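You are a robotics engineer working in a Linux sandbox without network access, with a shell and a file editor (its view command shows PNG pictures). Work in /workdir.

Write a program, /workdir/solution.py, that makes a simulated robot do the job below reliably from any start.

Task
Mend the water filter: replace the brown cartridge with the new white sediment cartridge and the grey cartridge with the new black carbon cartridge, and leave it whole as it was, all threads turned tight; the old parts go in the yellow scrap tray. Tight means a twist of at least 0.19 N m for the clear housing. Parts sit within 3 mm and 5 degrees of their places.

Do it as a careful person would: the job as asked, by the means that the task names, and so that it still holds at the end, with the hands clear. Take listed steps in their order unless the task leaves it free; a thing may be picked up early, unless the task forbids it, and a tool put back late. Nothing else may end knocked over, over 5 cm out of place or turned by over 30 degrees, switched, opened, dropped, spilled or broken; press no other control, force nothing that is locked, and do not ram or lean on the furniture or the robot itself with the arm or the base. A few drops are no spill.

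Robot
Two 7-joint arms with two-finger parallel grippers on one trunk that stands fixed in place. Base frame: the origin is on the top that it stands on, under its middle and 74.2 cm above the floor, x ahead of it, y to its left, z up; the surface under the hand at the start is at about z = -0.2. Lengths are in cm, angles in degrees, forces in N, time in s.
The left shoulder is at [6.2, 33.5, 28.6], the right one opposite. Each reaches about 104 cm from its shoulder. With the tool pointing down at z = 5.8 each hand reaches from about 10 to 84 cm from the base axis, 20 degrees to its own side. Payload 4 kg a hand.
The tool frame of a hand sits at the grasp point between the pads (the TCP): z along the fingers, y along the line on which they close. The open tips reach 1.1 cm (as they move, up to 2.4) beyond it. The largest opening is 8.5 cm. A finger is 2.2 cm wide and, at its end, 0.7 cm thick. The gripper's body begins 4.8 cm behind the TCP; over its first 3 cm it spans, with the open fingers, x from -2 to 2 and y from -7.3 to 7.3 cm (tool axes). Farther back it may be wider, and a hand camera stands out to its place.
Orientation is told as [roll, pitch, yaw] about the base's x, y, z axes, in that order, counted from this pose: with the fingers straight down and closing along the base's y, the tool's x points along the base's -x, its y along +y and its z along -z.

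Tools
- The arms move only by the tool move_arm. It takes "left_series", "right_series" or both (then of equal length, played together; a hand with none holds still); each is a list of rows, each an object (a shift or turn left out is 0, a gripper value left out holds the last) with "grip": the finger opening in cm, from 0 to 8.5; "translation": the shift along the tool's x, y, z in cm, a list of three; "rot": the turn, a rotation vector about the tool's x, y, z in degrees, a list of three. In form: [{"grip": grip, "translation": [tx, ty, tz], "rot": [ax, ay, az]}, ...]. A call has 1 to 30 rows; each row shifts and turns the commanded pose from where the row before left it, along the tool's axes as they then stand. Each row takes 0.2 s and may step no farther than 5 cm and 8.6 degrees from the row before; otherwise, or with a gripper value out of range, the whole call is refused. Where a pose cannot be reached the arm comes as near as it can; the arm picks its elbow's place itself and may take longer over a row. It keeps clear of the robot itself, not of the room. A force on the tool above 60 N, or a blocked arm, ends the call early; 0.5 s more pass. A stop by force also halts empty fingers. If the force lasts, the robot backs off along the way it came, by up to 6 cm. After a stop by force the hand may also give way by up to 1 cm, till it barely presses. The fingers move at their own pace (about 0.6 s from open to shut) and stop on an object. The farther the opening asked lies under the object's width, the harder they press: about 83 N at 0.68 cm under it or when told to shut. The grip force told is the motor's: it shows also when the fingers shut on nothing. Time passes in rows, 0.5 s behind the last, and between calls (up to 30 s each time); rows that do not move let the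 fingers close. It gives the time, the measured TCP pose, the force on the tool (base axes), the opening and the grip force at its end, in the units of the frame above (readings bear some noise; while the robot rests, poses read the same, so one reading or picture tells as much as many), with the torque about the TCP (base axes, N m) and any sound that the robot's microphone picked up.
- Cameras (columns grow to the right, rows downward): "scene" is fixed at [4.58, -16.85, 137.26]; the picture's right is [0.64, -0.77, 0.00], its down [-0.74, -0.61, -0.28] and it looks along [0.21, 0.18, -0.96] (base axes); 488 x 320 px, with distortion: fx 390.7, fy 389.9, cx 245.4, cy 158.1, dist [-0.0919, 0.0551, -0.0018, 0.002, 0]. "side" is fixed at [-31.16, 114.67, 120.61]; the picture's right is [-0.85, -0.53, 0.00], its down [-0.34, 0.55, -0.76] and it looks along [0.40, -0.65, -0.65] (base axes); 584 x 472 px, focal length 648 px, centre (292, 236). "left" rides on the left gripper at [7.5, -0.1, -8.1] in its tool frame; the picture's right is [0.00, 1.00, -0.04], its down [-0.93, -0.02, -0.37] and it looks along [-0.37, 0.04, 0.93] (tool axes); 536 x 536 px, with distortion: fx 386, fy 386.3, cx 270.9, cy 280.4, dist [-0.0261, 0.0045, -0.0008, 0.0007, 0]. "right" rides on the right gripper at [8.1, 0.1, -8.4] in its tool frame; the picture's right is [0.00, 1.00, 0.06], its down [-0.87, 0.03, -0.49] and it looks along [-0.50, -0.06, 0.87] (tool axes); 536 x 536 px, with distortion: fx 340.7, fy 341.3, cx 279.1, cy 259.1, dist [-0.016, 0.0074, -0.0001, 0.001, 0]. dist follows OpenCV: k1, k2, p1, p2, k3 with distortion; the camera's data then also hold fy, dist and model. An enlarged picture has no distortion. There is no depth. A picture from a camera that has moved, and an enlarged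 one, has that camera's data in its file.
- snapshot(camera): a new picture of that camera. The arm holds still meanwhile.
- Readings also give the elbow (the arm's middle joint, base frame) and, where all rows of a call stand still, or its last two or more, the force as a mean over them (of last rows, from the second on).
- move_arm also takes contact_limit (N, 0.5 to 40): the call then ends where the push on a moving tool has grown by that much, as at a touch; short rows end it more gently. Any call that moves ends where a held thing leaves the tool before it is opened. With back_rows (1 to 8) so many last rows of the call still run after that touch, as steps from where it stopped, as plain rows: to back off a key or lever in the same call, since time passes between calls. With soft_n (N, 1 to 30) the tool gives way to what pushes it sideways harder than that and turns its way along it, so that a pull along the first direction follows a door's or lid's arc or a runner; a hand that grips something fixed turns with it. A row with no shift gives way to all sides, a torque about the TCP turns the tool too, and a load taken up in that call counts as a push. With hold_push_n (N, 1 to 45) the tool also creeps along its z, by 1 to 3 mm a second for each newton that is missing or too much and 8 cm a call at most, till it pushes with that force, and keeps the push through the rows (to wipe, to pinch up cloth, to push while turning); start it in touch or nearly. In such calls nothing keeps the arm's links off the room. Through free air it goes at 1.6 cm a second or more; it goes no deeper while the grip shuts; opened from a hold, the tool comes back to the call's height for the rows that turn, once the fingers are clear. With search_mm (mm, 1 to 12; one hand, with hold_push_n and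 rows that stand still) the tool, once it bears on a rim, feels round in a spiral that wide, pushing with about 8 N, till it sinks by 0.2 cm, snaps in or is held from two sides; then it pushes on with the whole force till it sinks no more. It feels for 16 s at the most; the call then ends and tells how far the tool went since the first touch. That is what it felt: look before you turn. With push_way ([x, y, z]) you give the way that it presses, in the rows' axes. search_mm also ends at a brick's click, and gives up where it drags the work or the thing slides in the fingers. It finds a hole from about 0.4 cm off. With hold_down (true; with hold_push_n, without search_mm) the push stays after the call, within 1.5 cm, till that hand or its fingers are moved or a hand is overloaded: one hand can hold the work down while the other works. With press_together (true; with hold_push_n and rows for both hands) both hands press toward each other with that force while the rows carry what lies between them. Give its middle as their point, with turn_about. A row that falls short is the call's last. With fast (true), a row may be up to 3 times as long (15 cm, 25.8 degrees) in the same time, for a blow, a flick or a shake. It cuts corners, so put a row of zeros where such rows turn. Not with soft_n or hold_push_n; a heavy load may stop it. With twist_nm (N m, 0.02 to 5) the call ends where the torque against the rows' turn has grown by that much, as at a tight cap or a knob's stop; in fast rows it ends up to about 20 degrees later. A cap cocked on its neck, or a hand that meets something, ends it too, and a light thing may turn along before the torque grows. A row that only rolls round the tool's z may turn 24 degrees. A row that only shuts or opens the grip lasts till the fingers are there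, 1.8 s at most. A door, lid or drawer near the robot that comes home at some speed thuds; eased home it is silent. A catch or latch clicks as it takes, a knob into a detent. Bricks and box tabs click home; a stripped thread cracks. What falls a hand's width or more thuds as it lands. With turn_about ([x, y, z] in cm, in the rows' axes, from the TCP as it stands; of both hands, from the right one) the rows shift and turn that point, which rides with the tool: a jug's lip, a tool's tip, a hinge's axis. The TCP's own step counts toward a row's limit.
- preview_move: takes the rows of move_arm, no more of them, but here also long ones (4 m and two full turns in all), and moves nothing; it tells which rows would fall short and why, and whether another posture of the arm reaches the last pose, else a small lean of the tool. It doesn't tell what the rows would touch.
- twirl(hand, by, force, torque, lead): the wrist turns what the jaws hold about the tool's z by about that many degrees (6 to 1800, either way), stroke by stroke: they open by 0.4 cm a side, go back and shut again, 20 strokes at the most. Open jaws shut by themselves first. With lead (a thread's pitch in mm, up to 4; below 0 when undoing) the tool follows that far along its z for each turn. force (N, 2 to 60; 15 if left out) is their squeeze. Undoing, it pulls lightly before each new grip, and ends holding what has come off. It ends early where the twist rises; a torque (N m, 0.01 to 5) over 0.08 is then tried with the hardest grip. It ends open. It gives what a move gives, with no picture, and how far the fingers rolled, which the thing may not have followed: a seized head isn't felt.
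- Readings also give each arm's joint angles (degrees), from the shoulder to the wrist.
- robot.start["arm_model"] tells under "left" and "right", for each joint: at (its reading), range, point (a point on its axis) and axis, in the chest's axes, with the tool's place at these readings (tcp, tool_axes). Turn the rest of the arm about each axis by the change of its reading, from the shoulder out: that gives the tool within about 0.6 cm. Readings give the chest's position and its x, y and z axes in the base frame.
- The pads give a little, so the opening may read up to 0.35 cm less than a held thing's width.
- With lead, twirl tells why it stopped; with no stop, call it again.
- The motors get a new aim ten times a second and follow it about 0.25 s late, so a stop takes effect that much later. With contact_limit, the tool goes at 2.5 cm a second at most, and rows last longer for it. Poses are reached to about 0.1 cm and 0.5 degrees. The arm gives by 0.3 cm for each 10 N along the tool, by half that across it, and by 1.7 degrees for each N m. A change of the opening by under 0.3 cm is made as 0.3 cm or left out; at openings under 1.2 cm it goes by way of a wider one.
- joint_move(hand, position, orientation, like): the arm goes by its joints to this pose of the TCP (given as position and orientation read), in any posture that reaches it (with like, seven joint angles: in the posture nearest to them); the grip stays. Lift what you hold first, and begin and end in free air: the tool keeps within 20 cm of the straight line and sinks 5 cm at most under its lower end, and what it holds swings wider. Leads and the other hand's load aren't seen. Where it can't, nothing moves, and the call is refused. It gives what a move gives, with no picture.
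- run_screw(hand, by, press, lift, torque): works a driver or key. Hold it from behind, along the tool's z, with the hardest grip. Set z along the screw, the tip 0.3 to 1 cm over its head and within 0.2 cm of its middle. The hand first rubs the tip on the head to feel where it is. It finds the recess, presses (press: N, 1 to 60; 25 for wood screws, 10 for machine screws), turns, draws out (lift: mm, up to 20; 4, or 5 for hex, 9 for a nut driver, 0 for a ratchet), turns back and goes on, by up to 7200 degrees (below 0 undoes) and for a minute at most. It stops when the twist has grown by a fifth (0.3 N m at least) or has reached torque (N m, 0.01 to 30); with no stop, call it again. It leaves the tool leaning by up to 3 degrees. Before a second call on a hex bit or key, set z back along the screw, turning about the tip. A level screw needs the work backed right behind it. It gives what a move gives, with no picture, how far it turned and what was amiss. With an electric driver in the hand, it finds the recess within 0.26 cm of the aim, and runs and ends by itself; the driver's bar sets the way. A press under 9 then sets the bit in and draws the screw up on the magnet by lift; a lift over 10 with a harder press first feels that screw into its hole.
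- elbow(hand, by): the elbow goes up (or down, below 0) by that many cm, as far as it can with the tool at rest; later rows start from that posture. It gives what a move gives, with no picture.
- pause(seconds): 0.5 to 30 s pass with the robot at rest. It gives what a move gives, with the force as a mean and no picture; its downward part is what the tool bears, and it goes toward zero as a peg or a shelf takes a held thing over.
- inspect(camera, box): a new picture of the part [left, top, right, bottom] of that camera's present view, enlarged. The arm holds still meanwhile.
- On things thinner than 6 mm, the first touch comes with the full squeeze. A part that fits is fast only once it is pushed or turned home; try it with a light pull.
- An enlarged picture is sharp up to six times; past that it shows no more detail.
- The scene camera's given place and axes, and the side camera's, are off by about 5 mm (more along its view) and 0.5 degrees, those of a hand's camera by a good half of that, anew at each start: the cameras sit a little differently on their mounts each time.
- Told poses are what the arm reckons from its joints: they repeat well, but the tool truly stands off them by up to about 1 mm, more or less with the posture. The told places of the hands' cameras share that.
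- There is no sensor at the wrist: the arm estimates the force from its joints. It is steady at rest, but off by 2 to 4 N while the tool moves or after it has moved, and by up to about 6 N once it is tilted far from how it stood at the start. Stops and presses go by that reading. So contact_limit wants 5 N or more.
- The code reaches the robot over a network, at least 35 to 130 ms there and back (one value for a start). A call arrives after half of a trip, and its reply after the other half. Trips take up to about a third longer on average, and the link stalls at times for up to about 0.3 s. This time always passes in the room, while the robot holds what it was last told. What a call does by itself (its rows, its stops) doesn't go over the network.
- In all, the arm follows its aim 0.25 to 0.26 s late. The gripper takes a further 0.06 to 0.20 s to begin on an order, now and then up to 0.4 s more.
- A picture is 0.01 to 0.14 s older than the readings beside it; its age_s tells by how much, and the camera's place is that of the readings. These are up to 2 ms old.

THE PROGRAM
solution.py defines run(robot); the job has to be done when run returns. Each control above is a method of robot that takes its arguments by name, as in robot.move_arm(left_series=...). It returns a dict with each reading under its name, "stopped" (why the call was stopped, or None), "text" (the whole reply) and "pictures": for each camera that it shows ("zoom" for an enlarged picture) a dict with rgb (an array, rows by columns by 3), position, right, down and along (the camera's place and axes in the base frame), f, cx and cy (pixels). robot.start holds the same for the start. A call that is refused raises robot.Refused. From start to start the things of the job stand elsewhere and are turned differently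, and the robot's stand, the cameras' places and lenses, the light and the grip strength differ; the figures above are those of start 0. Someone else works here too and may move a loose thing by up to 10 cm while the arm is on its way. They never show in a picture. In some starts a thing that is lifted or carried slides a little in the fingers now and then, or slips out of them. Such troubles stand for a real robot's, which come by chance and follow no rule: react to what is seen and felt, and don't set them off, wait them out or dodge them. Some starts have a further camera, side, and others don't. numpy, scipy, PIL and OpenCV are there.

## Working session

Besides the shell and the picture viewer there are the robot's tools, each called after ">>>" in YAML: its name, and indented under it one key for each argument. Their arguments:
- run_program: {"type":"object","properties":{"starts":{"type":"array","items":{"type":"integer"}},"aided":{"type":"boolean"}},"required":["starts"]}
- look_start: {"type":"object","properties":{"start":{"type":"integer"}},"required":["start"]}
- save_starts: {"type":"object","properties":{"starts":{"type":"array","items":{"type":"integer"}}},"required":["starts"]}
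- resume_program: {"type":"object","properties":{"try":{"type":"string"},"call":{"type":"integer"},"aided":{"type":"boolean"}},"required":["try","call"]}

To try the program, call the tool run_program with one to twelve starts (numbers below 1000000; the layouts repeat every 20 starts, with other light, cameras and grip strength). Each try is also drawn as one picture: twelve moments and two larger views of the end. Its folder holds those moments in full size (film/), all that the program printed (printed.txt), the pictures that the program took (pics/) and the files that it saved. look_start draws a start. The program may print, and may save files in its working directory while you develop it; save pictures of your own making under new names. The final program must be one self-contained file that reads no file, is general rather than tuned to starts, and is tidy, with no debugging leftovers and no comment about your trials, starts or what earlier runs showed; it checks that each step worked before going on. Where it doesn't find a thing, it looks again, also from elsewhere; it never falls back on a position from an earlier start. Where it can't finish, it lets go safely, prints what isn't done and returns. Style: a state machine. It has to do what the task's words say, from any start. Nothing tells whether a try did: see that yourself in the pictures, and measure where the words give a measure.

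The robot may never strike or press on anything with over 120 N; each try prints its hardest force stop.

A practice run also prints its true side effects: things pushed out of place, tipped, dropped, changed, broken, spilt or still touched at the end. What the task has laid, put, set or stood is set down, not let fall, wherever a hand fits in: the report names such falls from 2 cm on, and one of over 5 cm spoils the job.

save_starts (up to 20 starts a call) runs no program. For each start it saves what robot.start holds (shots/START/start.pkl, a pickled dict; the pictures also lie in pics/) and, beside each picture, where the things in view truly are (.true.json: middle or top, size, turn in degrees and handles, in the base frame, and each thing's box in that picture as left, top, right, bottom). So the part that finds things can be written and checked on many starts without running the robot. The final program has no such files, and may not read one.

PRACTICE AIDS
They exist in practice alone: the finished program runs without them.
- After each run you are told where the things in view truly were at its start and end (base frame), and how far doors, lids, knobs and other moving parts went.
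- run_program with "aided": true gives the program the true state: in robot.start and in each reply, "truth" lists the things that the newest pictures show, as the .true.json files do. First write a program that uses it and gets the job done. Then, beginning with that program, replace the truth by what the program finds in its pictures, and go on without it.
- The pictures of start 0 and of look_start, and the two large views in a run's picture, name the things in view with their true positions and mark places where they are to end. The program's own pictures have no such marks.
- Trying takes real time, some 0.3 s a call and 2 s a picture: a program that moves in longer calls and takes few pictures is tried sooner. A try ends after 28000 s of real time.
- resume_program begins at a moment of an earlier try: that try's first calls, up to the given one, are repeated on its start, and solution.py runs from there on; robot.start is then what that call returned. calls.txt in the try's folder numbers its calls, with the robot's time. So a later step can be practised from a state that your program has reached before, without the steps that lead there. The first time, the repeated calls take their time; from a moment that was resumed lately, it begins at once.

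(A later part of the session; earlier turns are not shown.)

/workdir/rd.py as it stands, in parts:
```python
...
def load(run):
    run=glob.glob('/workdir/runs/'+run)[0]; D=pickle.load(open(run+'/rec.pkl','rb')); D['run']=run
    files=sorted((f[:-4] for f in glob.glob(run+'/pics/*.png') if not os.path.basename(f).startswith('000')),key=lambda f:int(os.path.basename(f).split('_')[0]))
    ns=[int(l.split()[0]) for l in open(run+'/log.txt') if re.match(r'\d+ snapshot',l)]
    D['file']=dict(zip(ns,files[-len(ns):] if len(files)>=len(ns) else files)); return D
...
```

```bash
cd /workdir && ls runs/019_start230 runs/019_start230/film; cat src/g_eyes.py; cat rd.py
```

```text
runs/019_start230:
calls.txt
film
film.png
log.txt
pics
printed.txt
rec.pkl
solution.py

runs/019_start230/film:
00_0s.png
01_27s.png
02_73s.png
03_106s.png
04_151s.png
05_204s.png
06_273s.png
07_347s.png
08_436s.png
09_550s.png
10_759s.png
11_879s.png
# ---------------------------------------------------------------- looking

class Eyes:
    """Takes pictures and keeps the bench's record true to them."""

    def __init__(self, link, bench, pilot):
        self.link, self.bench, self.pilot = link, bench, pilot
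        self.sweeps = 0

    def view(self, arm):
        view = View(self.link.picture(arm.side), arm.mount)
        view.hide_fingers(arm.pose, arm.opening)
        view.hide_balls(self.pilot.other(arm).body)
        if arm.part:
            self.track_load(arm, view)
        return view.without([arm.held], 0.3) if arm.part and arm.part.kind is not HOUSING else view

    def overview(self):
        view = View(self.link.picture("scene"))
        for arm in self.pilot.arms:
            view.hide_balls(arm.body)
        return view

    def sweep(self):
        """Pictures all round from both hands, high over the bench; each sweep is made from elsewhere."""
        ahead, aside = ((31, 18), (41, 22), (26, 26))[self.sweeps % 3]
        self.sweeps += 1
        pilot, views = self.pilot, []
        for arm in sorted(pilot.arms, key=lambda arm: abs(arm.pose.position[1])):
            poses = [Pose(np.array([ahead, aside * arm.sign, 37.0]), tool_axes(yaw * arm.sign)) for yaw in (20, 110, 200, 290)]
            for pose in poses[::1 if arm.joints[6] > 0 else -1]:
                pilot.travel(arm, pose)
                views.append(self.view(arm))
        return views

    def look_at(self, target, count, arms=None):
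        """Pictures of a point from several sides, by whichever of these arms gets at it best."""
        pilot = self.pilot
        leans = np.repeat([0, 20, -20, 40, -40], 18)
        axes = tool_axes(np.tile(np.arange(0, 360, 20), 5), leans)
        distance = (target[2] - self.bench.ceiling - 4) / axes[:, 2, 2]
        poses = Pose(target - axes[..., 2] * distance[:, None], axes)
        options = []
        for arm in arms or pilot.arms:
            joints = arm.solve(poses)
            obstacles = pilot.obstacles() + [pilot.parked_body(pilot.other(arm))]
            costs = crowding(arm.balls(joints, WIDE_OPEN), obstacles) + BLOCKED * ~arm.reaches(joints) + 0.1 * np.abs(leans)
            options.append((np.sort(costs)[:12].mean() + level_distance(arm.pose.position, target) / 20, arm, joints, costs))
        _, arm, joints, costs = min(options, key=lambda option: option[0])
        pilot.make_room(arm)
        pilot.rise(arm)
        arm.grip(WIDE_OPEN)
        cameras, views = poses.carry([(8, 0, -8)])[:, 0], []
        while len(views) < count and costs.min() < BLOCKED:
            best = int(np.argmin(costs + np.abs(joints - arm.joints).max(1) / 40))
            pilot.travel(arm, poses[best])
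            views.append(self.view(arm))
            costs = costs + 2 * np.maximum(13 - np.linalg.norm(cameras - cameras[best], axis=1), 0)
        if not views:
            raise Setback("no camera can be brought near enough")
        return views

    def approach(self, arm, pose):
        """Bring the hand to a pose over its work; returns a picture from the way there and one from the pose."""
        pilot = self.pilot
        high = pilot.aloft(arm, pose)
        angles = np.array([-120, -100, -70, -40, 0, 40, 70, 100, 120])
        turned = Pose.stack([high.turned(turn(UP, angle), high.position) for angle in angles])
        joints = arm.solve(turned)
        costs = crowding(arm.balls(joints, arm.opening, arm.load), pilot.obstacles() + [pilot.other(arm).body])
        costs += BLOCKED * (~arm.reaches(joints) | (np.abs(joints[:, 6] - arm.solve(high)[6]) > 170))
        costs += np.abs(np.abs(angles) - 110) / 10 + np.abs(joints[:, 6] - arm.joints[6]) / 100
        pilot.travel(arm, turned[int(np.argmin(costs))])
        first = self.view(arm)
        pilot.travel(arm, high)
        if high.position[2] > pose.position[2] + 0.3 and arm.feel(pose):
            raise Setback("the hand touched something on its way down")
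        return [first, self.view(arm)]

    def survey(self):
        """Find the filter, calibrate the hands' cameras on it, and find all else round it."""
        bench, pilot = self.bench, self.pilot
        bench.deck = None
        bench.fixtures = [standing(MAST_FOOT, 5.5, 40)] + [standing(at_height(arm.shoulder, 0), 6, 18) for arm in pilot.arms]
        views = self.sweep()
        caps = find_seated_caps(views)
        if caps is None:
            raise Setback("the filter is not in sight")
        self.place_filter(caps, views)
        leaflet = find_leaflet(views, bench.table, bench.deck, [arm.shoulder for arm in pilot.arms])
        if leaflet is None and self.sweeps < 3:
            raise Setback("the leaflet is not in sight")
        bench.fixtures += leaflet or []
        near = []
        for arm in pilot.arms:
            near += self.look_at((caps[0].centre + caps[1].centre) / 2, 5, [arm])
        caps, support = fit_seated_caps(near + views, caps, [arm.mount for arm in pilot.arms])
        if support < 0.5:
            raise Setback("the filter is not clearly seen")
        self.place_filter(caps, near + views)
        views.append(self.overview())
        bench.tray = find_tray(views, bench.board, bench.deck.position, 50)
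        if bench.tray is None:
            raise Setback("the scrap tray is not in sight")
        for seat in reversed(bench.seats):
            self.follow_leads(seat.new, views)
        things = [part.shape for part in bench.parts] + bench.filter_shapes() + [bench.tray] + (leaflet or [])[:1]
        spots = find_clear_ground([view.without(things) for view in views + near], bench.deck, bench.board)
        bench.spots = spots[leaflet[1].distance(spots) > LEAFLET_DEPTH - 3] if leaflet else spots

    def place_filter(self, caps, views):
        """Set the filter's pose from its two caps; the browner cartridge tells which end is which."""
        bench = self.bench
        first, second = sorted((cap.centre for cap in caps),
                               key=lambda centre: -colour_share(views, "brown", centre - np.outer(range(3, 8), UP))[0].mean())
        bench.scale = level_distance(first, second) / SEAT_SPACING
        depth = (CAP.seat_level + CAP.height / 2) * bench.scale
        bench.set_deck(Pose((first + second) / 2 - UP * depth, turn(UP, bearing(second - first))))

    def track_filter(self, views):
        """Correct the filter's pose by its blue caps and rings."""
        bench = self.bench
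        cartridges = [part.shape for seat in bench.seats for part in (seat.old, seat.new) if part.place is Place.SEATED]
        caps = [seat.cap.shape for seat in bench.seats if seat.cap.place is Place.SEATED]
        low_views = [view.without(cartridges + caps + [bench.post(seat) for seat in bench.seats]) for view in views]

        def deck(change):
            return Pose(bench.deck.position + at_height(change, 0), turn(UP, change[2]) @ bench.deck.axes)

        def curves(change):
            return [(view, "blue", mark.outline(view.origin))
                    for seat in bench.seats for mark in bench.marks(seat, deck(change))
                    for view in (views if mark.foot[2] > bench.deck.position[2] + 1 else low_views)]

        change, support = fit_curves(curves, [0.5, 0.5, 3])
        if support < 0.45:
            bench.in_doubt = True
            raise Setback("the filter is not where it was")
        bench.set_deck(deck(change))

    def track_tray(self, views):
        bench = self.bench
        views = [view.without([part.shape for part in bench.parts if part.place is Place.SCRAPPED]) for view in views]
        tray = find_tray(views, bench.tray.centre[2] - TRAY_HEIGHT / 2, bench.tray.centre, 15)
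        if tray is None:
            bench.in_doubt = True
            raise Setback("the scrap tray is not where it was")
        bench.tray = tray

    def relocate(self):
        """Find the filter and the tray anew, near where they were."""
        bench = self.bench
        views = self.look_at(bench.deck.position + UP * 3, 4)
        marks = [bench.marks(seat)[0] for seat in bench.seats]
        found = [best_poses(views, "blue", mark.radius, mark.height, grid(mark.centre, 16, 0.3), 4) for mark in marks]
        pair = pair_up((a, b) for a, b in product(*found) if (b[1].centre - a[1].centre) @ bench.deck.axes[:, 0] > 0)
        if pair:
            first, second = (at_height(mark.centre, bench.deck.position[2]) for mark in pair)
            bench.set_deck(Pose((first + second) / 2, turn(UP, bearing(second - first))))
        self.track_filter(views)
        self.track_tray(self.look_at(bench.tray.centre, 3))
        bench.in_doubt = False

    def track(self, part, views):
        """Correct the pose of a part that lies about; it may have been moved, even between two pictures."""
        _, shape = refine_level(views, part.kind, part.shape)
        stack = replace(shape, centre=shape.centre[None], axis=shape.axis[None])
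        witnesses = views if part.place is Place.SCRAPPED else views[-1:]
        if likeness(witnesses, replace(part.kind, colour="any"), stack, 0.06, 24)[0] > CONFIRMED:
            part.shape = shape
        else:
            part.place = Place.LOST
            raise Setback(f"the {part.kind.name} is not where it was")

    def track_load(self, arm, view):
        """See how the held part sits in the fingers by now: it may have slid down, or swung as well."""
        kind, held, pose = replace(arm.part.kind, colour="any"), arm.held, arm.pose
        pads = pose.position + pose.axes[:, 2] * (fingertip(arm.opening) - min(kind.bite / 2, 1.5))
        slides, swings = np.array(list(product(np.arange(-1, kind.bite, 0.05), (0, *range(4, 33, 2), *range(-32, -3, 2))))).T
        turns = turn(pose.axes[:, 1], swings)
        centres = pads + np.einsum("nij,nj->ni", turns, held.centre - np.outer(slides, UP) - pads)
        scores = likeness([view], kind, replace(held, centre=centres, axis=turns @ held.axis), 0.06, 24)
        best = int(np.argmax(scores - 0.02 * np.abs(slides) - 0.1 * (swings != 0)))
        if scores[best] > 0.15:
            arm.load = replace(held, centre=centres[best], axis=turns[best] @ held.axis).into(pose)

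    def likeliest(self, part, views, around, reach, ruled_out=()):
        """The likeliest pose of a part near a point, on the table, the board or the filter, and its likeness."""
        bench = self.bench
        points = grid(at_height(around, 0), reach, 0.6)
        ground = np.concatenate([points + UP * bench.table, points + UP * bench.board])
        on_deck = points + UP * bench.deck.position[2]
        on_deck = on_deck[bench.filter_shapes()[0].distance(on_deck) < 3]
        ground = np.concatenate([ground, on_deck, on_deck - UP * 1.2, on_deck - UP * 2.4])
        taken = [*bench.things([part]), *ruled_out, bench.ground(bench.table)]
        return find_part(views, part.kind, bench.upright(part.kind, around), ground, taken)

    def pick_out(self, part, views, around, reach):
        """Whether the pictures show the part lying about near a point; if so, that is noted."""
        score, shape = self.likeliest(part, views, around, reach)
        if score > RECOGNISED:
            part.shape, part.place = shape, Place.LOOSE
        return score > RECOGNISED

    def on_seat(self, part, views):
        """The part's shape if the pictures show it on or just over its seat, or None."""
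        score, shape = refine(views, part.kind, self.bench.home(part), np.diag([0.1, 0.1, 0.7]), [])
        return shape if score > CONFIRMED else None

    def search(self, part):
        """Look for a part where it was last, and then all over the bench."""
        bench, seat = self.bench, part.seat
        if part.shape is not None:
            last = part.shape.centre
            views = self.look_at(at_height(last, bench.board + 3), 4)
            shape = self.on_seat(part, views) if level_distance(last, bench.socket(seat)) < 3 else None
            if shape:
                to_fit = part is seat.new or (part is seat.cap and seat.new.place is Place.SEATED)
                part.shape, part.place = shape, Place.LOOSE if to_fit else Place.SEATED
            if shape or self.pick_out(part, views, last, 22):
                return
        self.follow_leads(part, self.sweep() + [self.overview()])

    def follow_leads(self, part, views):
        """Look closely at what resembles a part in pictures of the whole bench, until the part is found."""
        ruled_out = []
        for _ in range(3):
            _, lead = self.likeliest(part, views, self.bench.deck.position, 50, ruled_out)
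            if lead is None:
                break
            if self.pick_out(part, self.look_at(lead.centre, 3), lead.centre, 12):
                return
            ruled_out.append(lead)
        raise Setback(f"the {part.kind.name} is not in sight")

    def check_result(self):
        """See that both housings are right down and that the old cartridges are in the tray."""
        bench = self.bench
        views = self.look_at(bench.tray.centre + UP * 3, 3)
        self.track_tray(views)
        for seat in bench.seats:
            self.track(seat.old, views)
            seat.old.place = Place.SCRAPPED if bench.in_tray(seat.old) else Place.LOOSE
        views = self.look_at(bench.deck.position + UP * 6, 3)
        self.track_filter(views)
        for seat in bench.seats:
            shape = self.on_seat(seat.housing, views)
            if shape and shape.foot[2] > bench.deck.position[2] + 0.4:
                seat.tight = False


from dev import *
import json,os,re
from PIL import Image
def load(run):
    run=glob.glob('/workdir/runs/'+run)[0]; D=pickle.load(open(run+'/rec.pkl','rb')); D['run']=run
    files=sorted((f[:-4] for f in glob.glob(run+'/pics/*.png') if not os.path.basename(f).startswith('000')),key=lambda f:int(os.path.basename(f).split('_')[0]))
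    ns=[int(l.split()[0]) for l in open(run+'/log.txt') if re.match(r'\d+ snapshot',l)]
    D['file']=dict(zip(ns,files[-len(ns):] if len(files)>=len(ns) else files)); return D
def pic(D,m):
    b=D['file'][m['n']]; assert b.endswith(m['cam']),(b,m['cam']); p=json.load(open(b+'.json')); p['rgb']=np.array(Image.open(b+'.png').convert('RGB')); return p
def vw(D,m,st=None):
    st=st or D['end']; return mk(m['cam'],pic(D,m),m['reading'],st['mounts'])
KINDS=[HOUSING,CAP,BROWN,WHITE,HOUSING,CAP,GREY,BLACK]
def tshape(m,kind,near,s):
    c=tt(m['truth'],kind.name)
    if not c: return None
    t=min(c,key=lambda t:np.linalg.norm(np.array(t['centre'])-near))
    sh=Cylinder(np.array(t['centre'],float),UP if t['tilt']<45 else -UP if t['tilt']>135 else heading(t['yaw']+90),kind.radius*s,kind.height*s); sh.tilt=t['tilt']; return sh
def cyl(d): return None if d is None else Cylinder(d['centre'],d['axis'],d['radius'],d['height'])
import dev
SC={}
_fit,_ref=dev.fit_curves,dev.refine
def _f(*a):
    r=_fit(*a); SC['sup']=round(r[1],2); return r
def _r(*a):
    r=_ref(*a); SC['score']=round(r[0],2); SC.setdefault('all',[]).append(r); return r
dev.fit_curves,dev.refine=_f,_r
def shp(d): return Box(**d) if 'size' in d else cyl(d)
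def bench(st):
    b=Bench(); b.scale=st['scale']; b.deck=Pose(**st['deck']); b.tray=Box(**st['tray']); b.tray.size=np.array(b.tray.size); b.fixtures=[shp(f) for f in st['fixtures']]; b.spots=st['spots']
    for p,(pl,sh) in zip(b.parts,st['parts']): p.place=Place[pl]; p.shape=cyl(sh)
    return b
def views(D,r):
    out=[]
    for m in r['views']:
        v=vw(D,m,r['state']); L=r['state']['loads'].get(m['cam'])
        if L and KINDS[L[0]] is not HOUSING and r['what']!='load': v=v.without([cyl(L[1]).out_of(v.pose)],0.3)
        out.append(v)
    return out
class FakeRobot:
    Refused=KeyError
    def __init__(s,start): s.start=start
def job(D,st=None,m=None):
    st=st or D['end']; m=m or D['views'][-1]; n=int(D['run'].split('start')[1])
    start=D.get('start') or pickle.load(open(f'/workdir/shots/{n%20}/start.pkl','rb')); J=Job(FakeRobot({**start,**m['reading']}))
    b=bench(st); J.bench.__dict__.update(b.__dict__)
    for a in J.arms:
        if a.side in st['loads']: i,l=st['loads'][a.side]; a.part,a.load=J.bench.parts[i],cyl(l)
    return J
```

```bash
cd /workdir && grep -l "leant" runs/*/log.txt; for f in $(grep -l "leant" runs/*/log.txt); do echo $f; grep -o "the [a-z ]* leant on[^']*" $f | sort | uniq -c | sort -rn | head -3; done
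```

```text
runs/016_start210/log.txt
runs/017_start210/log.txt
runs/018_start205/log.txt
runs/019_start230/log.txt
runs/016_start210/log.txt
      5 the left upper arm leant on something, up to 24 N
      4 the left upper arm leant on something, up to 30 N
      4 the left upper arm leant on something, up to 25 N
runs/017_start210/log.txt
      7 the left upper arm leant on something, up to 22 N
      5 the left upper arm leant on something, up to 20 N
      4 the left upper arm leant on something, up to 25 N
runs/018_start205/log.txt
      1 the left forearm leant on something, up to 6 N
runs/019_start230/log.txt
      5 the left upper arm leant on something, up to 27 N
      4 the left upper arm leant on something, up to 46 N
      4 the left upper arm leant on something, up to 34 N
```

View /workdir/runs/019_start230/film.png

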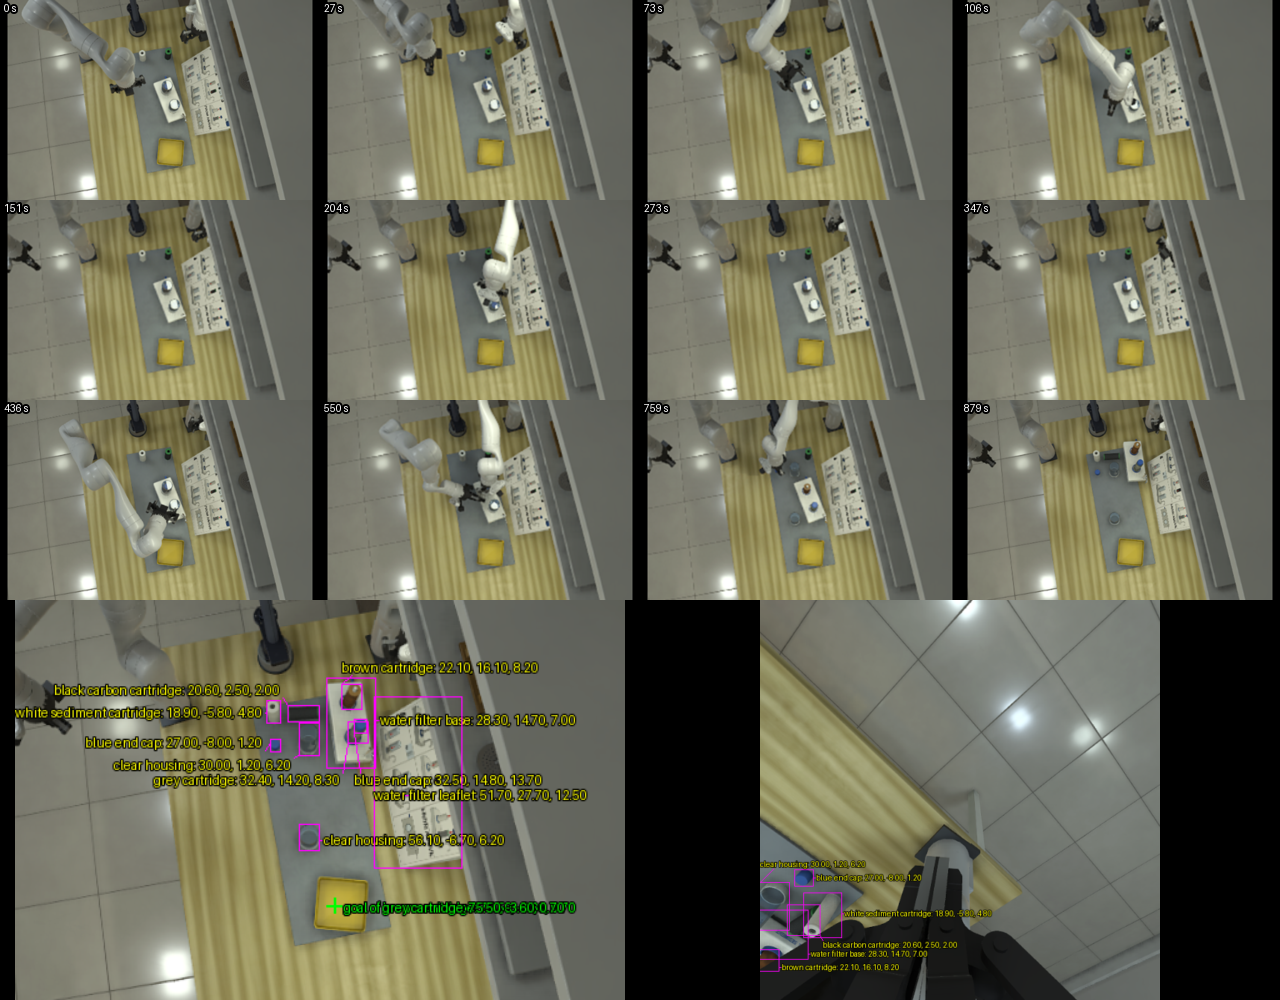

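```bash
cd /workdir && grep -n "leant" runs/018_start205/log.txt | cut -c1-400; grep -n "leant" runs/017_start210/log.txt | cut -c1-200 | head -8; python3 -c "
from rd import *
np.set_printoptions(precision=1,suppress=True)
for r in ('019_start230','017_start210'):
    D=load(r); print(D['end']['fixtures'])
    for m in D['views']:
        if m['n'] in (33,35): print(m['reading']['left_joint angles'], m['reading']['left_elbow'], [ (t['name'],t['centre'],t.get('size'),t['yaw']) for t in m['truth'] if 'leaf' in t['name']])
"; cat runs/019_start230/printed.txt | head -60
```

```text
145:133 t340 move_ l 1  [33.33, -7.82, 15.47] [-0.1, -0.1, -167.9] F [1.3, -0.6, -1.0] Tz -0.12 w 7.24 g 0 j3 25 j7 -54  ['the left forearm leant on something, up to 6 N']
66:60 t170 joint l 0  [28.59, 24.7, 36.93] [0.2, -0.3, 160.1] F [1.6, -0.9, -0.1] Tz -0.24 w 8.53 g 0 j3 1 j7 0  ['the left upper arm leant on something, up to 39 N', 'hardest press of base, trunk or 
67:61 t171 move_ r 1  [19.77, -52.69, 36.98] [0.1, -0.1, 125.2] F [0.8, -1.6, -0.3] Tz 0.09 w 8.53 g 0 j3 1 j7 0  ['the left upper arm leant on something, up to 24 N', 'hardest press of base, trunk or
68:62 t174 joint r 0  [46.93, -37.88, 33.64] [0.4, 0.0, 132.3] F [-1.7, -2.3, 0.3] Tz -0.1 w 8.53 g 0 j3 -2 j7 -41  ['the left upper arm leant on something, up to 31 N', 'hardest press of base, trunk 
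69:63 t177 joint r 0  [48.1, 4.47, 23.55] [0.1, -0.1, 139.9] F [-0.4, -1.2, 0.9] Tz -0.08 w 8.53 g 0 j3 -1 j7 -82  ['the left upper arm leant on something, up to 37 N', 'hardest press of base, trunk o
71:65 t179 joint r 0  [47.21, -0.74, 23.48] [0.0, -20.0, 79.8] F [-0.1, -0.6, 0.7] Tz 0.0 w 8.53 g 0 j3 1 j7 -118  ['the left upper arm leant on something, up to 37 N', 'hardest press of base, trunk o
74:67 t181 move_ r 1  [47.25, -0.74, 23.55] [0.0, -20.1, 79.9] F [-0.6, 0.4, 0.0] Tz -0.12 w 0.0 g 37 j3 1 j7 -118  ['the left upper arm leant on something, up to 27 N', 'hardest press of base, trunk 
75:68 t189 joint r 0  [47.9, -0.05, 22.0] [-48.2, -15.1, 155.0] F [-0.8, 0.1, 1.3] Tz -0.21 w 0.0 g 37 j3 -2 j7 16  ['the left upper arm leant on something, up to 32 N', 'hardest press of base, trunk 
76:69 t195 move_ r 30 {'contact_l': 6.0} [47.98, -0.08, 7.45] [-48.3, -15.3, 155.2] F [-0.8, -1.6, 2.2] Tz 0.13 w 0.0 g 37 j3 -2 j7 52  ['the left upper arm leant on something, up to 28 N', 'hardest p
[{'centre': array([-2.,  0., 20.]), 'axis': array([0., 0., 1.]), 'radius': 5.5, 'height': 40}, {'centre': array([ 6., 33.,  9.]), 'axis': array([0., 0., 1.]), 'radius': 6, 'height': 18}, {'centre': array([  6., -33.,   9.]), 'axis': array([0., 0., 1.]), 'radius': 6, 'height': 18}, {'centre': array([51.5, 22.8, 12.8]), 'axes': array([[ 0.1, -1. ,  0.1],
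       [ 0.9,  0.1,  0.5],
       [-0.5,  0. ,  0.9]]), 'size': (3, 43.0, np.float64(30.740544715926102))}, {'centre': array([55.8, 56.4, -0. ]), 'axes': array([[ 0.1, -1. ,  0. ],
       [ 1. ,  0.1,  0. ],
       [ 0. ,  0. ,  1. ]]), 'size': (40, 300, 300)}]
[20.9, -10.0, 0.9, 103.9, 0.1, 86.2, -0.2] [-0.61, 36.1, 70.0] [('water filter leaflet', [51.5, 24.5, 12.5], [42.0, 19.3, 26.5], -8.0)]
[20.9, -10.0, 0.9, 103.9, 0.1, 86.2, -0.2] [-0.61, 36.1, 70.0] [('water filter leaflet', [51.5, 24.5, 12.5], [42.0, 19.3, 26.5], -8.0)]
[{'centre': array([-2.,  0., 20.]), 'axis': array([0., 0., 1.]), 'radius': 5.5, 'height': 40}, {'centre': array([ 6., 33.,  9.]), 'axis': array([0., 0., 1.]), 'radius': 6, 'height': 18}, {'centre': array([  6., -33.,   9.]), 'axis': array([0., 0., 1.]), 'radius': 6, 'height': 18}, {'centre': array([50.8, 22.3, 12. ]), 'axes': array([[ 0.1, -1. ,  0.1],
       [ 0.9,  0.2,  0.4],
       [-0.5,  0. ,  0.9]]), 'size': (3, 43.0, np.float64(30.740544715926102))}, {'centre': array([55.9, 55.1, -0.8]), 'axes': array([[ 0.2, -1. ,  0. ],
       [ 1. ,  0.2,  0. ],
       [ 0. ,  0. ,  1. ]]), 'size': (40, 300, 300)}]
[20.1, -10.2, 0.2, 104.0, 0.1, 86.1, 0.0] [-0.82, 36.1, 70.01] [('water filter leaflet', [51.5, 24.5, 12.5], [42.0, 19.3, 26.5], -8.0)]
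[20.1, -10.2, 0.2, 104.0, 0.1, 86.1, 0.0] [-0.82, 36.1, 70.01] [('water filter leaflet', [51.5, 24.5, 12.5], [42.0, 19.3, 26.5], -8.0)]
SURVEY: the arm was stopped on its way
SURVEY: the arm was stopped on its way
SURVEY: the arm was stopped on its way
SURVEY: the arm was stopped on its way
UNSCREW: the arm was stopped on its way
UNCAP: the hand was stopped on its way up
RECOVER: the hand was stopped on its way up
RECOVER: the hand was stopped on its way up
RECOVER: the hand was stopped on its way up
RECOVER: the hand was stopped on its way up
RECOVER: the hand was stopped on its way up
RECOVER: the hand was stopped on its way up
RECOVER: the hand was stopped on its way up
RECOVER: the arm was stopped on its way
RECOVER: there is no room to put the blue end cap down
RECOVER: there is no room to put the blue end cap down
RECOVER: there is no room to put the blue end cap down
RECOVER: there is no room to put the blue end cap down
RECOVER: there is no room to put the blue end cap down
RECOVER: there is no room to put the blue end cap down
RECOVER: there is no room to put the blue end cap down
RECOVER: there is no room to put the blue end cap down
RECOVER: there is no room to put the blue end cap down
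RECOVER: there is no room to put the blue end cap down
RECOVER: there is no room to put the blue end cap down
RECOVER: there is no room to put the blue end cap down
RECOVER: there is no room to put the blue end cap down
RECOVER: there is no room to put the blue end cap down
RECOVER: there is no room to put the blue end cap down
RECOVER: there is no room to put the blue end cap down
Not done: stand the blue end cap, scrap the brown cartridge, fit the white sediment cartridge, scrap the grey cartridge, fit the black carbon cartridge, fit the blue end cap, fit the blue end cap, fit the clear housing, tighten the clear housing, fit the clear housing, tighten the clear housing
real 1306 calls 371
```

```bash
cd /workdir && ls shots/10/pics shots/30/pics 2>/dev/null; grep -n "UNCAP" runs/019_start230/log.txt; awk '/== UNCAP/{c++} c>=2' runs/019_start230/log.txt | grep -v snapshot | head -50 | sed "s/'hardest[^']*', //; s/'stops so far[^']*'//" | cut -c1-330
```

```text
shots/10/pics:
000_left.json
000_left.png
000_left.true.json
000_right.json
000_right.png
000_right.true.json
000_scene.json
000_scene.png
000_scene.true.json
000_side.json
000_side.png
000_side.true.json

shots/30/pics:
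000_left.json
000_left.png
000_left.true.json
000_right.json
000_right.png
000_right.true.json
000_scene.json
000_scene.png
000_scene.true.json
000_side.json
000_side.png
000_side.true.json
311:== UNCAP ('blue end cap', -1) fitter left real 1001 cpu 76
339:== UNCAP ('blue end cap', 1) fitter left real 1105 cpu 76
== UNCAP ('blue end cap', 1) fitter left real 1105 cpu 76
304 t772 joint l 0  [28.6, 24.75, 36.87] [0.2, -0.3, 160.1] F [-0.1, -1.3, 0.7] Tz -0.02 w 4.48 g 0 j3 2 j7 0  ['the left upper arm leant on something, up to 43 N', ]
305 t773 move_ r 1  [19.79, -52.81, 36.98] [-0.4, -0.2, 124.9] F [-1.5, -0.8, -2.2] Tz 0.01 w 8.51 g 0 j3 2 j7 0  ['the left upper arm leant on something, up to 52 N', ]
306 t776 joint r 0  [47.01, -37.93, 33.79] [0.1, 0.1, 132.5] F [-1.9, -0.8, -2.3] Tz 0.0 w 8.51 g 0 j3 0 j7 -41  ['the left upper arm leant on something, up to 54 N', ]
307 t779 joint r 0  [48.22, 4.59, 23.6] [-0.1, 0.0, 140.0] F [0.5, -1.1, -2.1] Tz 0.07 w 8.51 g 0 j3 -1 j7 -82  ['the left upper arm leant on something, up to 45 N', ]
309 t782 joint r 0  [47.36, -0.71, 23.68] [0.0, -20.0, 80.0] F [-1.3, -0.6, -0.8] Tz -0.11 w 8.51 g 0 j3 2 j7 -117  ['the left upper arm leant on something, up to 44 N', ]
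  SEE filter 0.99 moved [ 0.06 -0.1 ] ERR [ 0.05 -0.05  0.06 -0.13]
311 t784 move_ r 1  [47.24, -0.68, 23.64] [0.0, -20.0, 80.1] F [-0.6, -1.0, -1.4] Tz -0.09 w 0.0 g 57 j3 2 j7 -117  ['the left upper arm leant on something, up to 38 N', ]
312 t792 joint r 0  [47.57, 0.11, 22.15] [-48.1, -15.3, 140.2] F [-2.0, -1.0, -2.3] Tz -0.15 w 0.0 g 57 j3 0 j7 22  ['the left upper arm leant on something, up to 41 N', ]
313 t798 move_ r 30 {'contact_l': 6.0} [47.73, 0.2, 7.35] [-48.2, -15.4, 140.2] F [-1.6, -0.6, -0.2] Tz -0.05 w 0.0 g 56 j3 8 j7 58  ['the left upper arm leant on something, up to 39 N', ]
314 t801 move_ r 11 {'hold_push': 30.0} [47.62, 0.09, 6.05] [-53.7, -14.5, 141.6] F [-4.3, -2.8, 29.9] Tz 0.03 w 0.0 g 57 j3 9 j7 68  ['the left upper arm leant on something, up to 46 N', ]
315 t802 move_ l 1  [28.53, 24.75, 36.94] [0.1, -0.4, 160.2] F [-0.1, -1.6, -0.1] Tz -0.03 w 5.01 g 0 j3 1 j7 0  ['the left upper arm leant on something, up to 46 N', ]
316 t808 joint l 0  [53.49, 4.72, 22.18] [-0.1, 0.2, -116.2] F [-2.0, -0.3, 1.5] Tz 0.01 w 5.01 g 0 j3 2 j7 -94  ['the left upper arm leant on something, up to 38 N', ]
318 t814 joint l 0  [53.47, 4.77, 22.17] [-0.2, 0.1, 144.1] F [-0.1, -0.1, 0.3] Tz -0.03 w 5.01 g 0 j3 -1 j7 4  []
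319 t816 move_ l 6 {'contact_l': 6.0} [53.49, 4.79, 19.55] [0.2, -0.1, 143.8] F [-0.2, -2.5, 1.3] Tz -0.06 w 5.01 g 0 j3 -2 j7 5  []
  SEE filter 0.89 moved [-0.04  0.23] ERR [ 0.01  0.1   0.02 -0.01]
321 t817 move_ l 1  [53.47, 5.0, 18.92] [0.2, -0.1, 143.8] F [-0.8, 0.3, 0.6] Tz -0.05 w 5.01 g 0 j3 -2 j7 5  []
322 t819 move_ l 7 {'contact_l': 6.0} [53.44, 5.02, 15.83] [-0.4, -0.2, 144.3] F [-0.4, -1.9, 0.6] Tz 0.02 w 5.01 g 0 j3 -1 j7 4  []
323 t820 move_ l 1  [53.41, 4.95, 15.88] [-0.3, -0.1, 144.3] F [-1.4, -3.3, 0.7] Tz 0.0 w 3.0 g 64 j3 -1 j7 4  []
324 t824 move_ l 21 {'contact_l': 40} [53.29, 5.41, 15.89] [-0.4, -1.8, 144.6] F [8.2, -3.1, -28.0] Tz -0.02 w 3.0 g 64 j3 -1 j7 4  []
325 t826 move_ l 4  [53.18, 5.99, 15.98] [-0.2, -7.3, 145.0] F [5.0, -1.4, -7.8] Tz 0.0 w 3.0 g 63 j3 -1 j7 4 stopped in row 4 (left hand): the arm was blocked; the commanded pose is now the measured one []
SETBACK the hand was stopped on its way up
== RECOVER ('blue end cap', 1) fitter left real 1183 cpu 78
326 t828 move_ l 4  [52.65, 6.38, 17.18] [-0.9, -11.5, 145.2] F [4.6, -2.1, -10.9] Tz 0.02 w 3.0 g 63 j3 -1 j7 4 stopped in row 4 (left hand): the arm was blocked; the commanded pose is now the measured one []
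SETBACK the hand was stopped on its way up
== RECOVER ('blue end cap', 1) fitter left real 1187 cpu 78
327 t830 move_ l 3  [52.27, 6.69, 18.13] [-1.8, -14.8, 145.6] F [4.9, -1.4, -12.2] Tz 0.05 w 3.05 g 64 j3 -1 j7 3 stopped in row 3 (left hand): the arm was blocked; the commanded pose is now the measured one []
SETBACK the hand was stopped on its way up
== RECOVER ('blue end cap', 1) fitter left real 1191 cpu 78
328 t831 move_ l 3  [51.97, 6.96, 18.82] [-2.7, -17.3, 146.0] F [4.5, -1.8, -12.4] Tz -0.15 w 3.05 g 63 j3 0 j7 2 stopped in row 3 (left hand): the arm was blocked; the commanded pose is now the measured one []
SETBACK the hand was stopped on its way up
== RECOVER ('blue end cap', 1) fitter left real 1195 cpu 78
329 t833 move_ l 2  [51.71, 7.17, 19.42] [-3.5, -19.6, 146.4] F [5.7, -2.2, -10.6] Tz -0.04 w 3.05 g 63 j3 0 j7 2 stopped in row 2 (left hand): the arm was blocked; the commanded pose is now the measured one []
SETBACK the hand was stopped on its way up
== RECOVER ('blue end cap', 1) fitter left real 1198 cpu 78
330 t834 move_ l 2  [51.26, 7.35, 19.98] [-4.1, -21.8, 146.4] F [1.2, -1.0, -24.0] Tz -0.08 w 3.05 g 62 j3 0 j7 2  []
  SEE load blue end cap 0.27 moved [0.33 0.02 0.15] 32.0 ERR (array([ 0.08, -0.03, -0.44]), 14)
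332 t836 move_ l 2  [51.35, 7.51, 19.92] [-4.6, -24.0, 146.9] F [5.9, -2.7, -11.1] Tz -0.03 w 3.05 g 63 j3 0 j7 2 stopped in row 2 (left hand): the arm was blocked; the commanded pose is now the measured one []
SETBACK the hand was stopped on its way up
== RECOVER ('blue end cap', 1) fitter left real 1204 cpu 78
333 t836 move_ l 2  [50.87, 7.7, 20.11] [-5.1, -26.0, 146.9] F [1.4, -1.7, -25.5] Tz -0.03 w 3.05 g 62 j3 1 j7 2  []
  SEE load blue end cap 0.34 moved [-0.04 -0.01 -0.09] 0.0 ERR (array([-0.02,  0.05, -0.49]), 14)
335 t838 move_ l 2  [50.96, 7.88, 19.95] [-5.6, -28.2, 147.5] F [5.3, -0.8, -12.0] Tz 0.02 w 3.0 g 63 j3 1 j7 2 stopped in row 2 (left hand): the arm was blocked; the commanded pose is now the measured one []
SETBACK the hand was stopped on its way up
== RECOVER ('blue end cap', 1) fitter left real 1210 cpu 78
336 t839 move_ l 2  [50.54, 8.0, 20.1] [-6.1, -30.0, 147.6] F [0.0, -0.3, -22.9] Tz -0.07 w 3.0 g 63 j3 1 j7 2  []
  SEE load blue end cap 0.33 moved [0.16 0.02 0.1 ] 10.0 ERR (array([ 0.15,  0.03, -0.45]), 15)
338 t841 move_ l 2  [50.51, 8.27, 19.84] [-6.7, -32.7, 148.2] F [5.2, -2.7, -9.4] Tz -0.15 w 3.0 g 63 j3 6 j7 4 stopped in row 2 (left hand): the arm was blocked; the commanded pose is now the measured one []
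SETBACK the hand was stopped on its way up
== RECOVER ('blue end cap', 1) fitter left real 1215 cpu 78
```

```bash
cd /workdir && awk '/== UNCAP/{c++} c>=1' runs/019_start226/log.txt | grep -v snapshot | head -60 | sed "s/'hardest[^']*', //; s/'stops so far[^']*'//" | cut -c1-330
```

```text
== UNCAP ('blue end cap', -1) fitter left real 769 cpu 41
186 t458 move_ l 1  [49.59, 39.62, 22.77] [0.0, -0.2, -165.0] F [-0.7, 0.7, -0.9] Tz 0.27 w 5.05 g 0 j3 0 j7 -6  
187 t463 joint l 0  [38.61, 6.88, 22.8] [0.0, -0.2, 68.3] F [3.2, 1.0, 0.0] Tz 0.25 w 5.05 g 0 j3 -2 j7 72  
189 t469 joint l 0  [38.59, 6.85, 22.82] [0.1, 0.0, 168.1] F [-0.6, 1.3, -0.8] Tz 0.2 w 5.05 g 0 j3 0 j7 -27  
190 t471 move_ l 6 {'contact_l': 6.0} [38.64, 6.82, 20.17] [0.1, 0.0, 168.1] F [1.2, 2.1, 0.5] Tz 0.21 w 5.05 g 0 j3 -1 j7 -27  
  SEE filter 0.96 moved [0.03 0.  ] ERR [ 0.09 -0.    0.   -0.  ]
192 t472 move_ l 1  [38.76, 6.85, 19.5] [-0.4, -0.2, 167.6] F [0.7, 0.2, 0.3] Tz 0.24 w 5.05 g 0 j3 -1 j7 -27  
193 t474 move_ l 6 {'contact_l': 6.0} [38.65, 6.85, 16.63] [0.1, 0.0, 168.1] F [3.0, 1.1, 0.3] Tz 0.26 w 5.05 g 0 j3 -1 j7 -27  
194 t475 move_ l 1  [38.63, 6.81, 16.66] [0.1, 0.1, 168.1] F [2.0, 0.4, 0.6] Tz 0.23 w 2.99 g 53 j3 -1 j7 -27  
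195 t479 move_ l 20 {'contact_l': 40} [38.42, 6.96, 16.81] [-0.3, -0.5, 168.0] F [7.3, 1.6, -4.9] Tz 0.04 w 2.99 g 53 j3 -1 j7 -27 stopped in row 16 (left hand): the force on the tool changed by as much as was asked; the commanded pose now lies on the row's line, as far along as the tool got 
SETBACK the cap does not come off
== RECOVER ('blue end cap', -1) fitter left real 816 cpu 41
196 t480 move_ l 1  [38.37, 7.0, 16.86] [-0.2, -0.4, 168.0] F [1.3, -0.7, 0.3] Tz 0.28 w 4.47 g 0 j3 -1 j7 -27  
197 t482 move_ l 3  [38.1, 6.88, 22.87] [0.0, -0.9, 168.0] F [0.8, -0.1, -0.6] Tz 0.13 w 4.47 g 0 j3 -1 j7 -27  
== UNCAP ('blue end cap', -1) fitter left real 821 cpu 41
198 t483 move_ l 1  [38.09, 6.88, 22.88] [0.0, -0.9, 168.0] F [0.7, -0.1, -0.6] Tz 0.14 w 4.96 g 0 j3 -1 j7 -27  
199 t485 joint l 0  [38.67, 6.84, 22.78] [-0.2, 0.0, -163.9] F [1.0, 1.9, -0.5] Tz 0.12 w 4.96 g 0 j3 2 j7 -54  
201 t491 joint l 0  [38.69, 6.84, 22.81] [0.0, 0.0, 96.1] F [1.4, 0.9, 0.3] Tz 0.17 w 4.96 g 0 j3 -3 j7 44  
202 t492 move_ l 6 {'contact_l': 6.0} [38.67, 6.85, 20.15] [0.0, -0.1, 96.2] F [0.3, 1.1, 1.5] Tz 0.1 w 4.96 g 0 j3 -3 j7 44  
  SEE filter 0.98 moved [0.09 0.14] ERR [ 0.09  0.04 -0.03  0.04]
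204 t494 move_ l 1  [38.83, 6.97, 19.64] [0.0, 0.0, 95.7] F [1.3, 2.3, 0.8] Tz 0.19 w 4.96 g 0 j3 -3 j7 45  
205 t496 move_ l 7 {'contact_l': 6.0} [38.76, 6.97, 16.49] [0.0, -0.1, 95.7] F [1.8, 1.5, 0.8] Tz 0.2 w 4.96 g 0 j3 -2 j7 45  
206 t497 move_ l 1  [38.77, 6.96, 16.51] [0.0, -0.1, 96.2] F [2.5, 0.2, -0.2] Tz 0.24 w 3.04 g 59 j3 -2 j7 45  
207 t500 move_ l 20 {'contact_l': 40} [38.58, 6.98, 16.6] [0.0, -0.2, 96.1] F [6.4, 1.2, -5.4] Tz 0.18 w 3.04 g 59 j3 -2 j7 44 stopped in row 16 (left hand): the force on the tool changed by as much as was asked; the commanded pose now lies on the row's line, as far along as the tool got 
SETBACK the cap does not come off
== RECOVER ('blue end cap', -1) fitter left real 856 cpu 41
208 t502 move_ l 1  [38.71, 7.0, 16.55] [0.5, -0.2, 96.3] F [0.4, 1.5, -0.3] Tz 0.26 w 4.52 g 0 j3 -2 j7 45  
209 t504 move_ l 4  [38.23, 6.98, 22.92] [0.0, -0.2, 96.3] F [0.5, 0.8, -0.9] Tz 0.09 w 4.52 g 0 j3 -2 j7 44  
== UNCAP ('blue end cap', -1) fitter left real 863 cpu 41
210 t505 move_ l 1  [38.21, 6.97, 22.92] [0.0, -0.2, 96.3] F [0.3, 1.0, -0.7] Tz 0.09 w 4.99 g 0 j3 -2 j7 44  
211 t509 joint l 0  [38.82, 7.0, 22.79] [0.0, -0.1, 160.0] F [-0.3, 0.6, 0.0] Tz 0.15 w 4.99 g 0 j3 1 j7 -18  
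213 t515 joint l 0  [38.78, 6.99, 22.81] [0.0, 0.3, 60.0] F [0.6, 1.9, 0.6] Tz -0.04 w 4.99 g 0 j3 -2 j7 82  
214 t517 move_ l 6 {'contact_l': 6.0} [38.77, 7.03, 20.16] [0.1, -0.5, 60.1] F [1.0, 0.9, 0.3] Tz 0.12 w 4.99 g 0 j3 -2 j7 80  
  SEE filter 0.91 moved [-0.03  0.05] ERR [ 0.02 -0.01 -0.02 -0.01]
216 t518 move_ l 1  [38.7, 6.99, 19.57] [0.0, 0.2, 60.1] F [1.1, 2.2, -0.2] Tz 0.22 w 4.99 g 0 j3 -2 j7 81  
217 t520 move_ l 7 {'contact_l': 6.0} [38.7, 7.05, 16.58] [0.1, 0.2, 60.1] F [1.1, 1.4, 1.4] Tz 0.19 w 4.99 g 0 j3 -2 j7 81  
218 t521 move_ l 1  [38.76, 7.11, 16.62] [-0.3, -0.1, 59.7] F [0.0, 2.5, 1.8] Tz 0.35 w 2.99 g 53 j3 -2 j7 81  
219 t524 move_ l 20 {'contact_l': 40} [38.84, 7.07, 16.67] [0.0, -0.3, 59.8] F [1.6, 3.9, -9.6] Tz 0.27 w 2.99 g 53 j3 -2 j7 80 stopped in row 14 (left hand): the force on the tool changed by as much as was asked; the commanded pose now lies on the row's line, as far along as the tool got 
SETBACK the cap does not come off
== RECOVER ('blue end cap', -1) fitter left real 906 cpu 42
220 t526 move_ l 1  [38.86, 7.05, 16.72] [0.0, -0.3, 59.7] F [0.6, 1.3, 0.6] Tz 0.15 w 4.55 g 0 j3 -2 j7 81  
221 t528 move_ l 4  [38.81, 7.12, 22.93] [-0.3, 0.0, 59.7] F [1.5, 1.5, 0.2] Tz 0.1 w 4.55 g 0 j3 -3 j7 81  
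== UNCAP ('blue end cap', -1) fitter left real 913 cpu 42
222 t529 move_ l 1  [38.8, 7.12, 22.92] [-0.2, 0.0, 59.7] F [1.6, 1.1, -0.1] Tz 0.04 w 5.08 g 0 j3 -3 j7 81  
223 t531 joint l 0  [31.98, 13.01, 29.86] [2.6, -2.9, 86.3] F [0.0, 0.9, -1.3] Tz 0.1 w 5.08 g 0 j3 0 j7 55  
224 t534 joint l 0  [38.79, 7.03, 22.78] [0.2, -0.2, 123.9] F [1.2, 1.9, -0.5] Tz 0.11 w 5.08 g 0 j3 1 j7 18  
226 t539 joint l 0  [38.65, 7.06, 22.77] [-0.1, 0.0, 24.1] F [2.3, 0.9, -0.1] Tz 0.17 w 5.08 g 0 j3 -2 j7 117  
227 t541 move_ l 6 {'contact_l': 6.0} [38.76, 7.04, 20.26] [-0.1, 0.0, 24.1] F [0.5, 0.9, 1.2] Tz 0.27 w 5.08 g 0 j3 -3 j7 117  
  SEE filter 0.93 moved [ 0.03 -0.07] ERR [ 0.09  0.02 -0.02  0.02]
229 t542 move_ l 1  [38.77, 6.93, 19.51] [0.2, -0.1, 23.7] F [1.1, 0.5, 1.5] Tz 0.15 w 5.08 g 0 j3 -3 j7 116  
230 t544 move_ l 6 {'contact_l': 6.0} [38.81, 6.96, 16.62] [0.2, -0.1, 23.8] F [2.3, 0.5, 1.4] Tz 0.29 w 5.08 g 0 j3 -1 j7 117  
231 t545 move_ l 1  [38.8, 6.96, 16.64] [0.2, -0.1, 24.3] F [2.4, 0.9, 1.2] Tz 0.44 w 3.04 g 56 j3 -1 j7 117  
232 t549 move_ l 20 {'contact_l': 40} [38.6, 7.08, 16.74] [0.0, 0.1, 24.3] F [5.5, 1.4, -7.6] Tz 0.26 w 3.04 g 56 j3 -2 j7 117 stopped in row 16 (left hand): the force on the tool changed by as much as was asked; the commanded pose now lies on the row's line, as far along as the tool got 
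SETBACK the cap does not come off
== RECOVER ('blue end cap', -1) fitter left real 962 cpu 42
233 t552 move_ l 1  [38.8, 7.06, 16.67] [0.1, 0.2, 24.3] F [0.8, 1.4, -0.1] Tz 0.18 w 4.55 g 0 j3 -2 j7 117  
234 t553 move_ l 4  [38.23, 6.94, 23.06] [0.1, 0.1, 24.3] F [0.4, 0.4, -3.0] Tz 0.21 w 4.55 g 0 j3 -3 j7 116  
== UNCAP ('blue end cap', -1) fitter left real 968 cpu 42
235 t554 move_ l 1  [38.25, 6.94, 22.95] [0.2, 0.6, 24.3] F [1.6, 0.8, -1.5] Tz 0.21 w 5.05 g 0 j3 -3 j7 116  
236 t559 joint l 0  [35.13, 10.95, 21.42] [3.2, -5.7, 114.3] F [0.8, -0.7, -0.3] Tz 0.21 w 5.05 g 0 j3 -1 j7 28  
```

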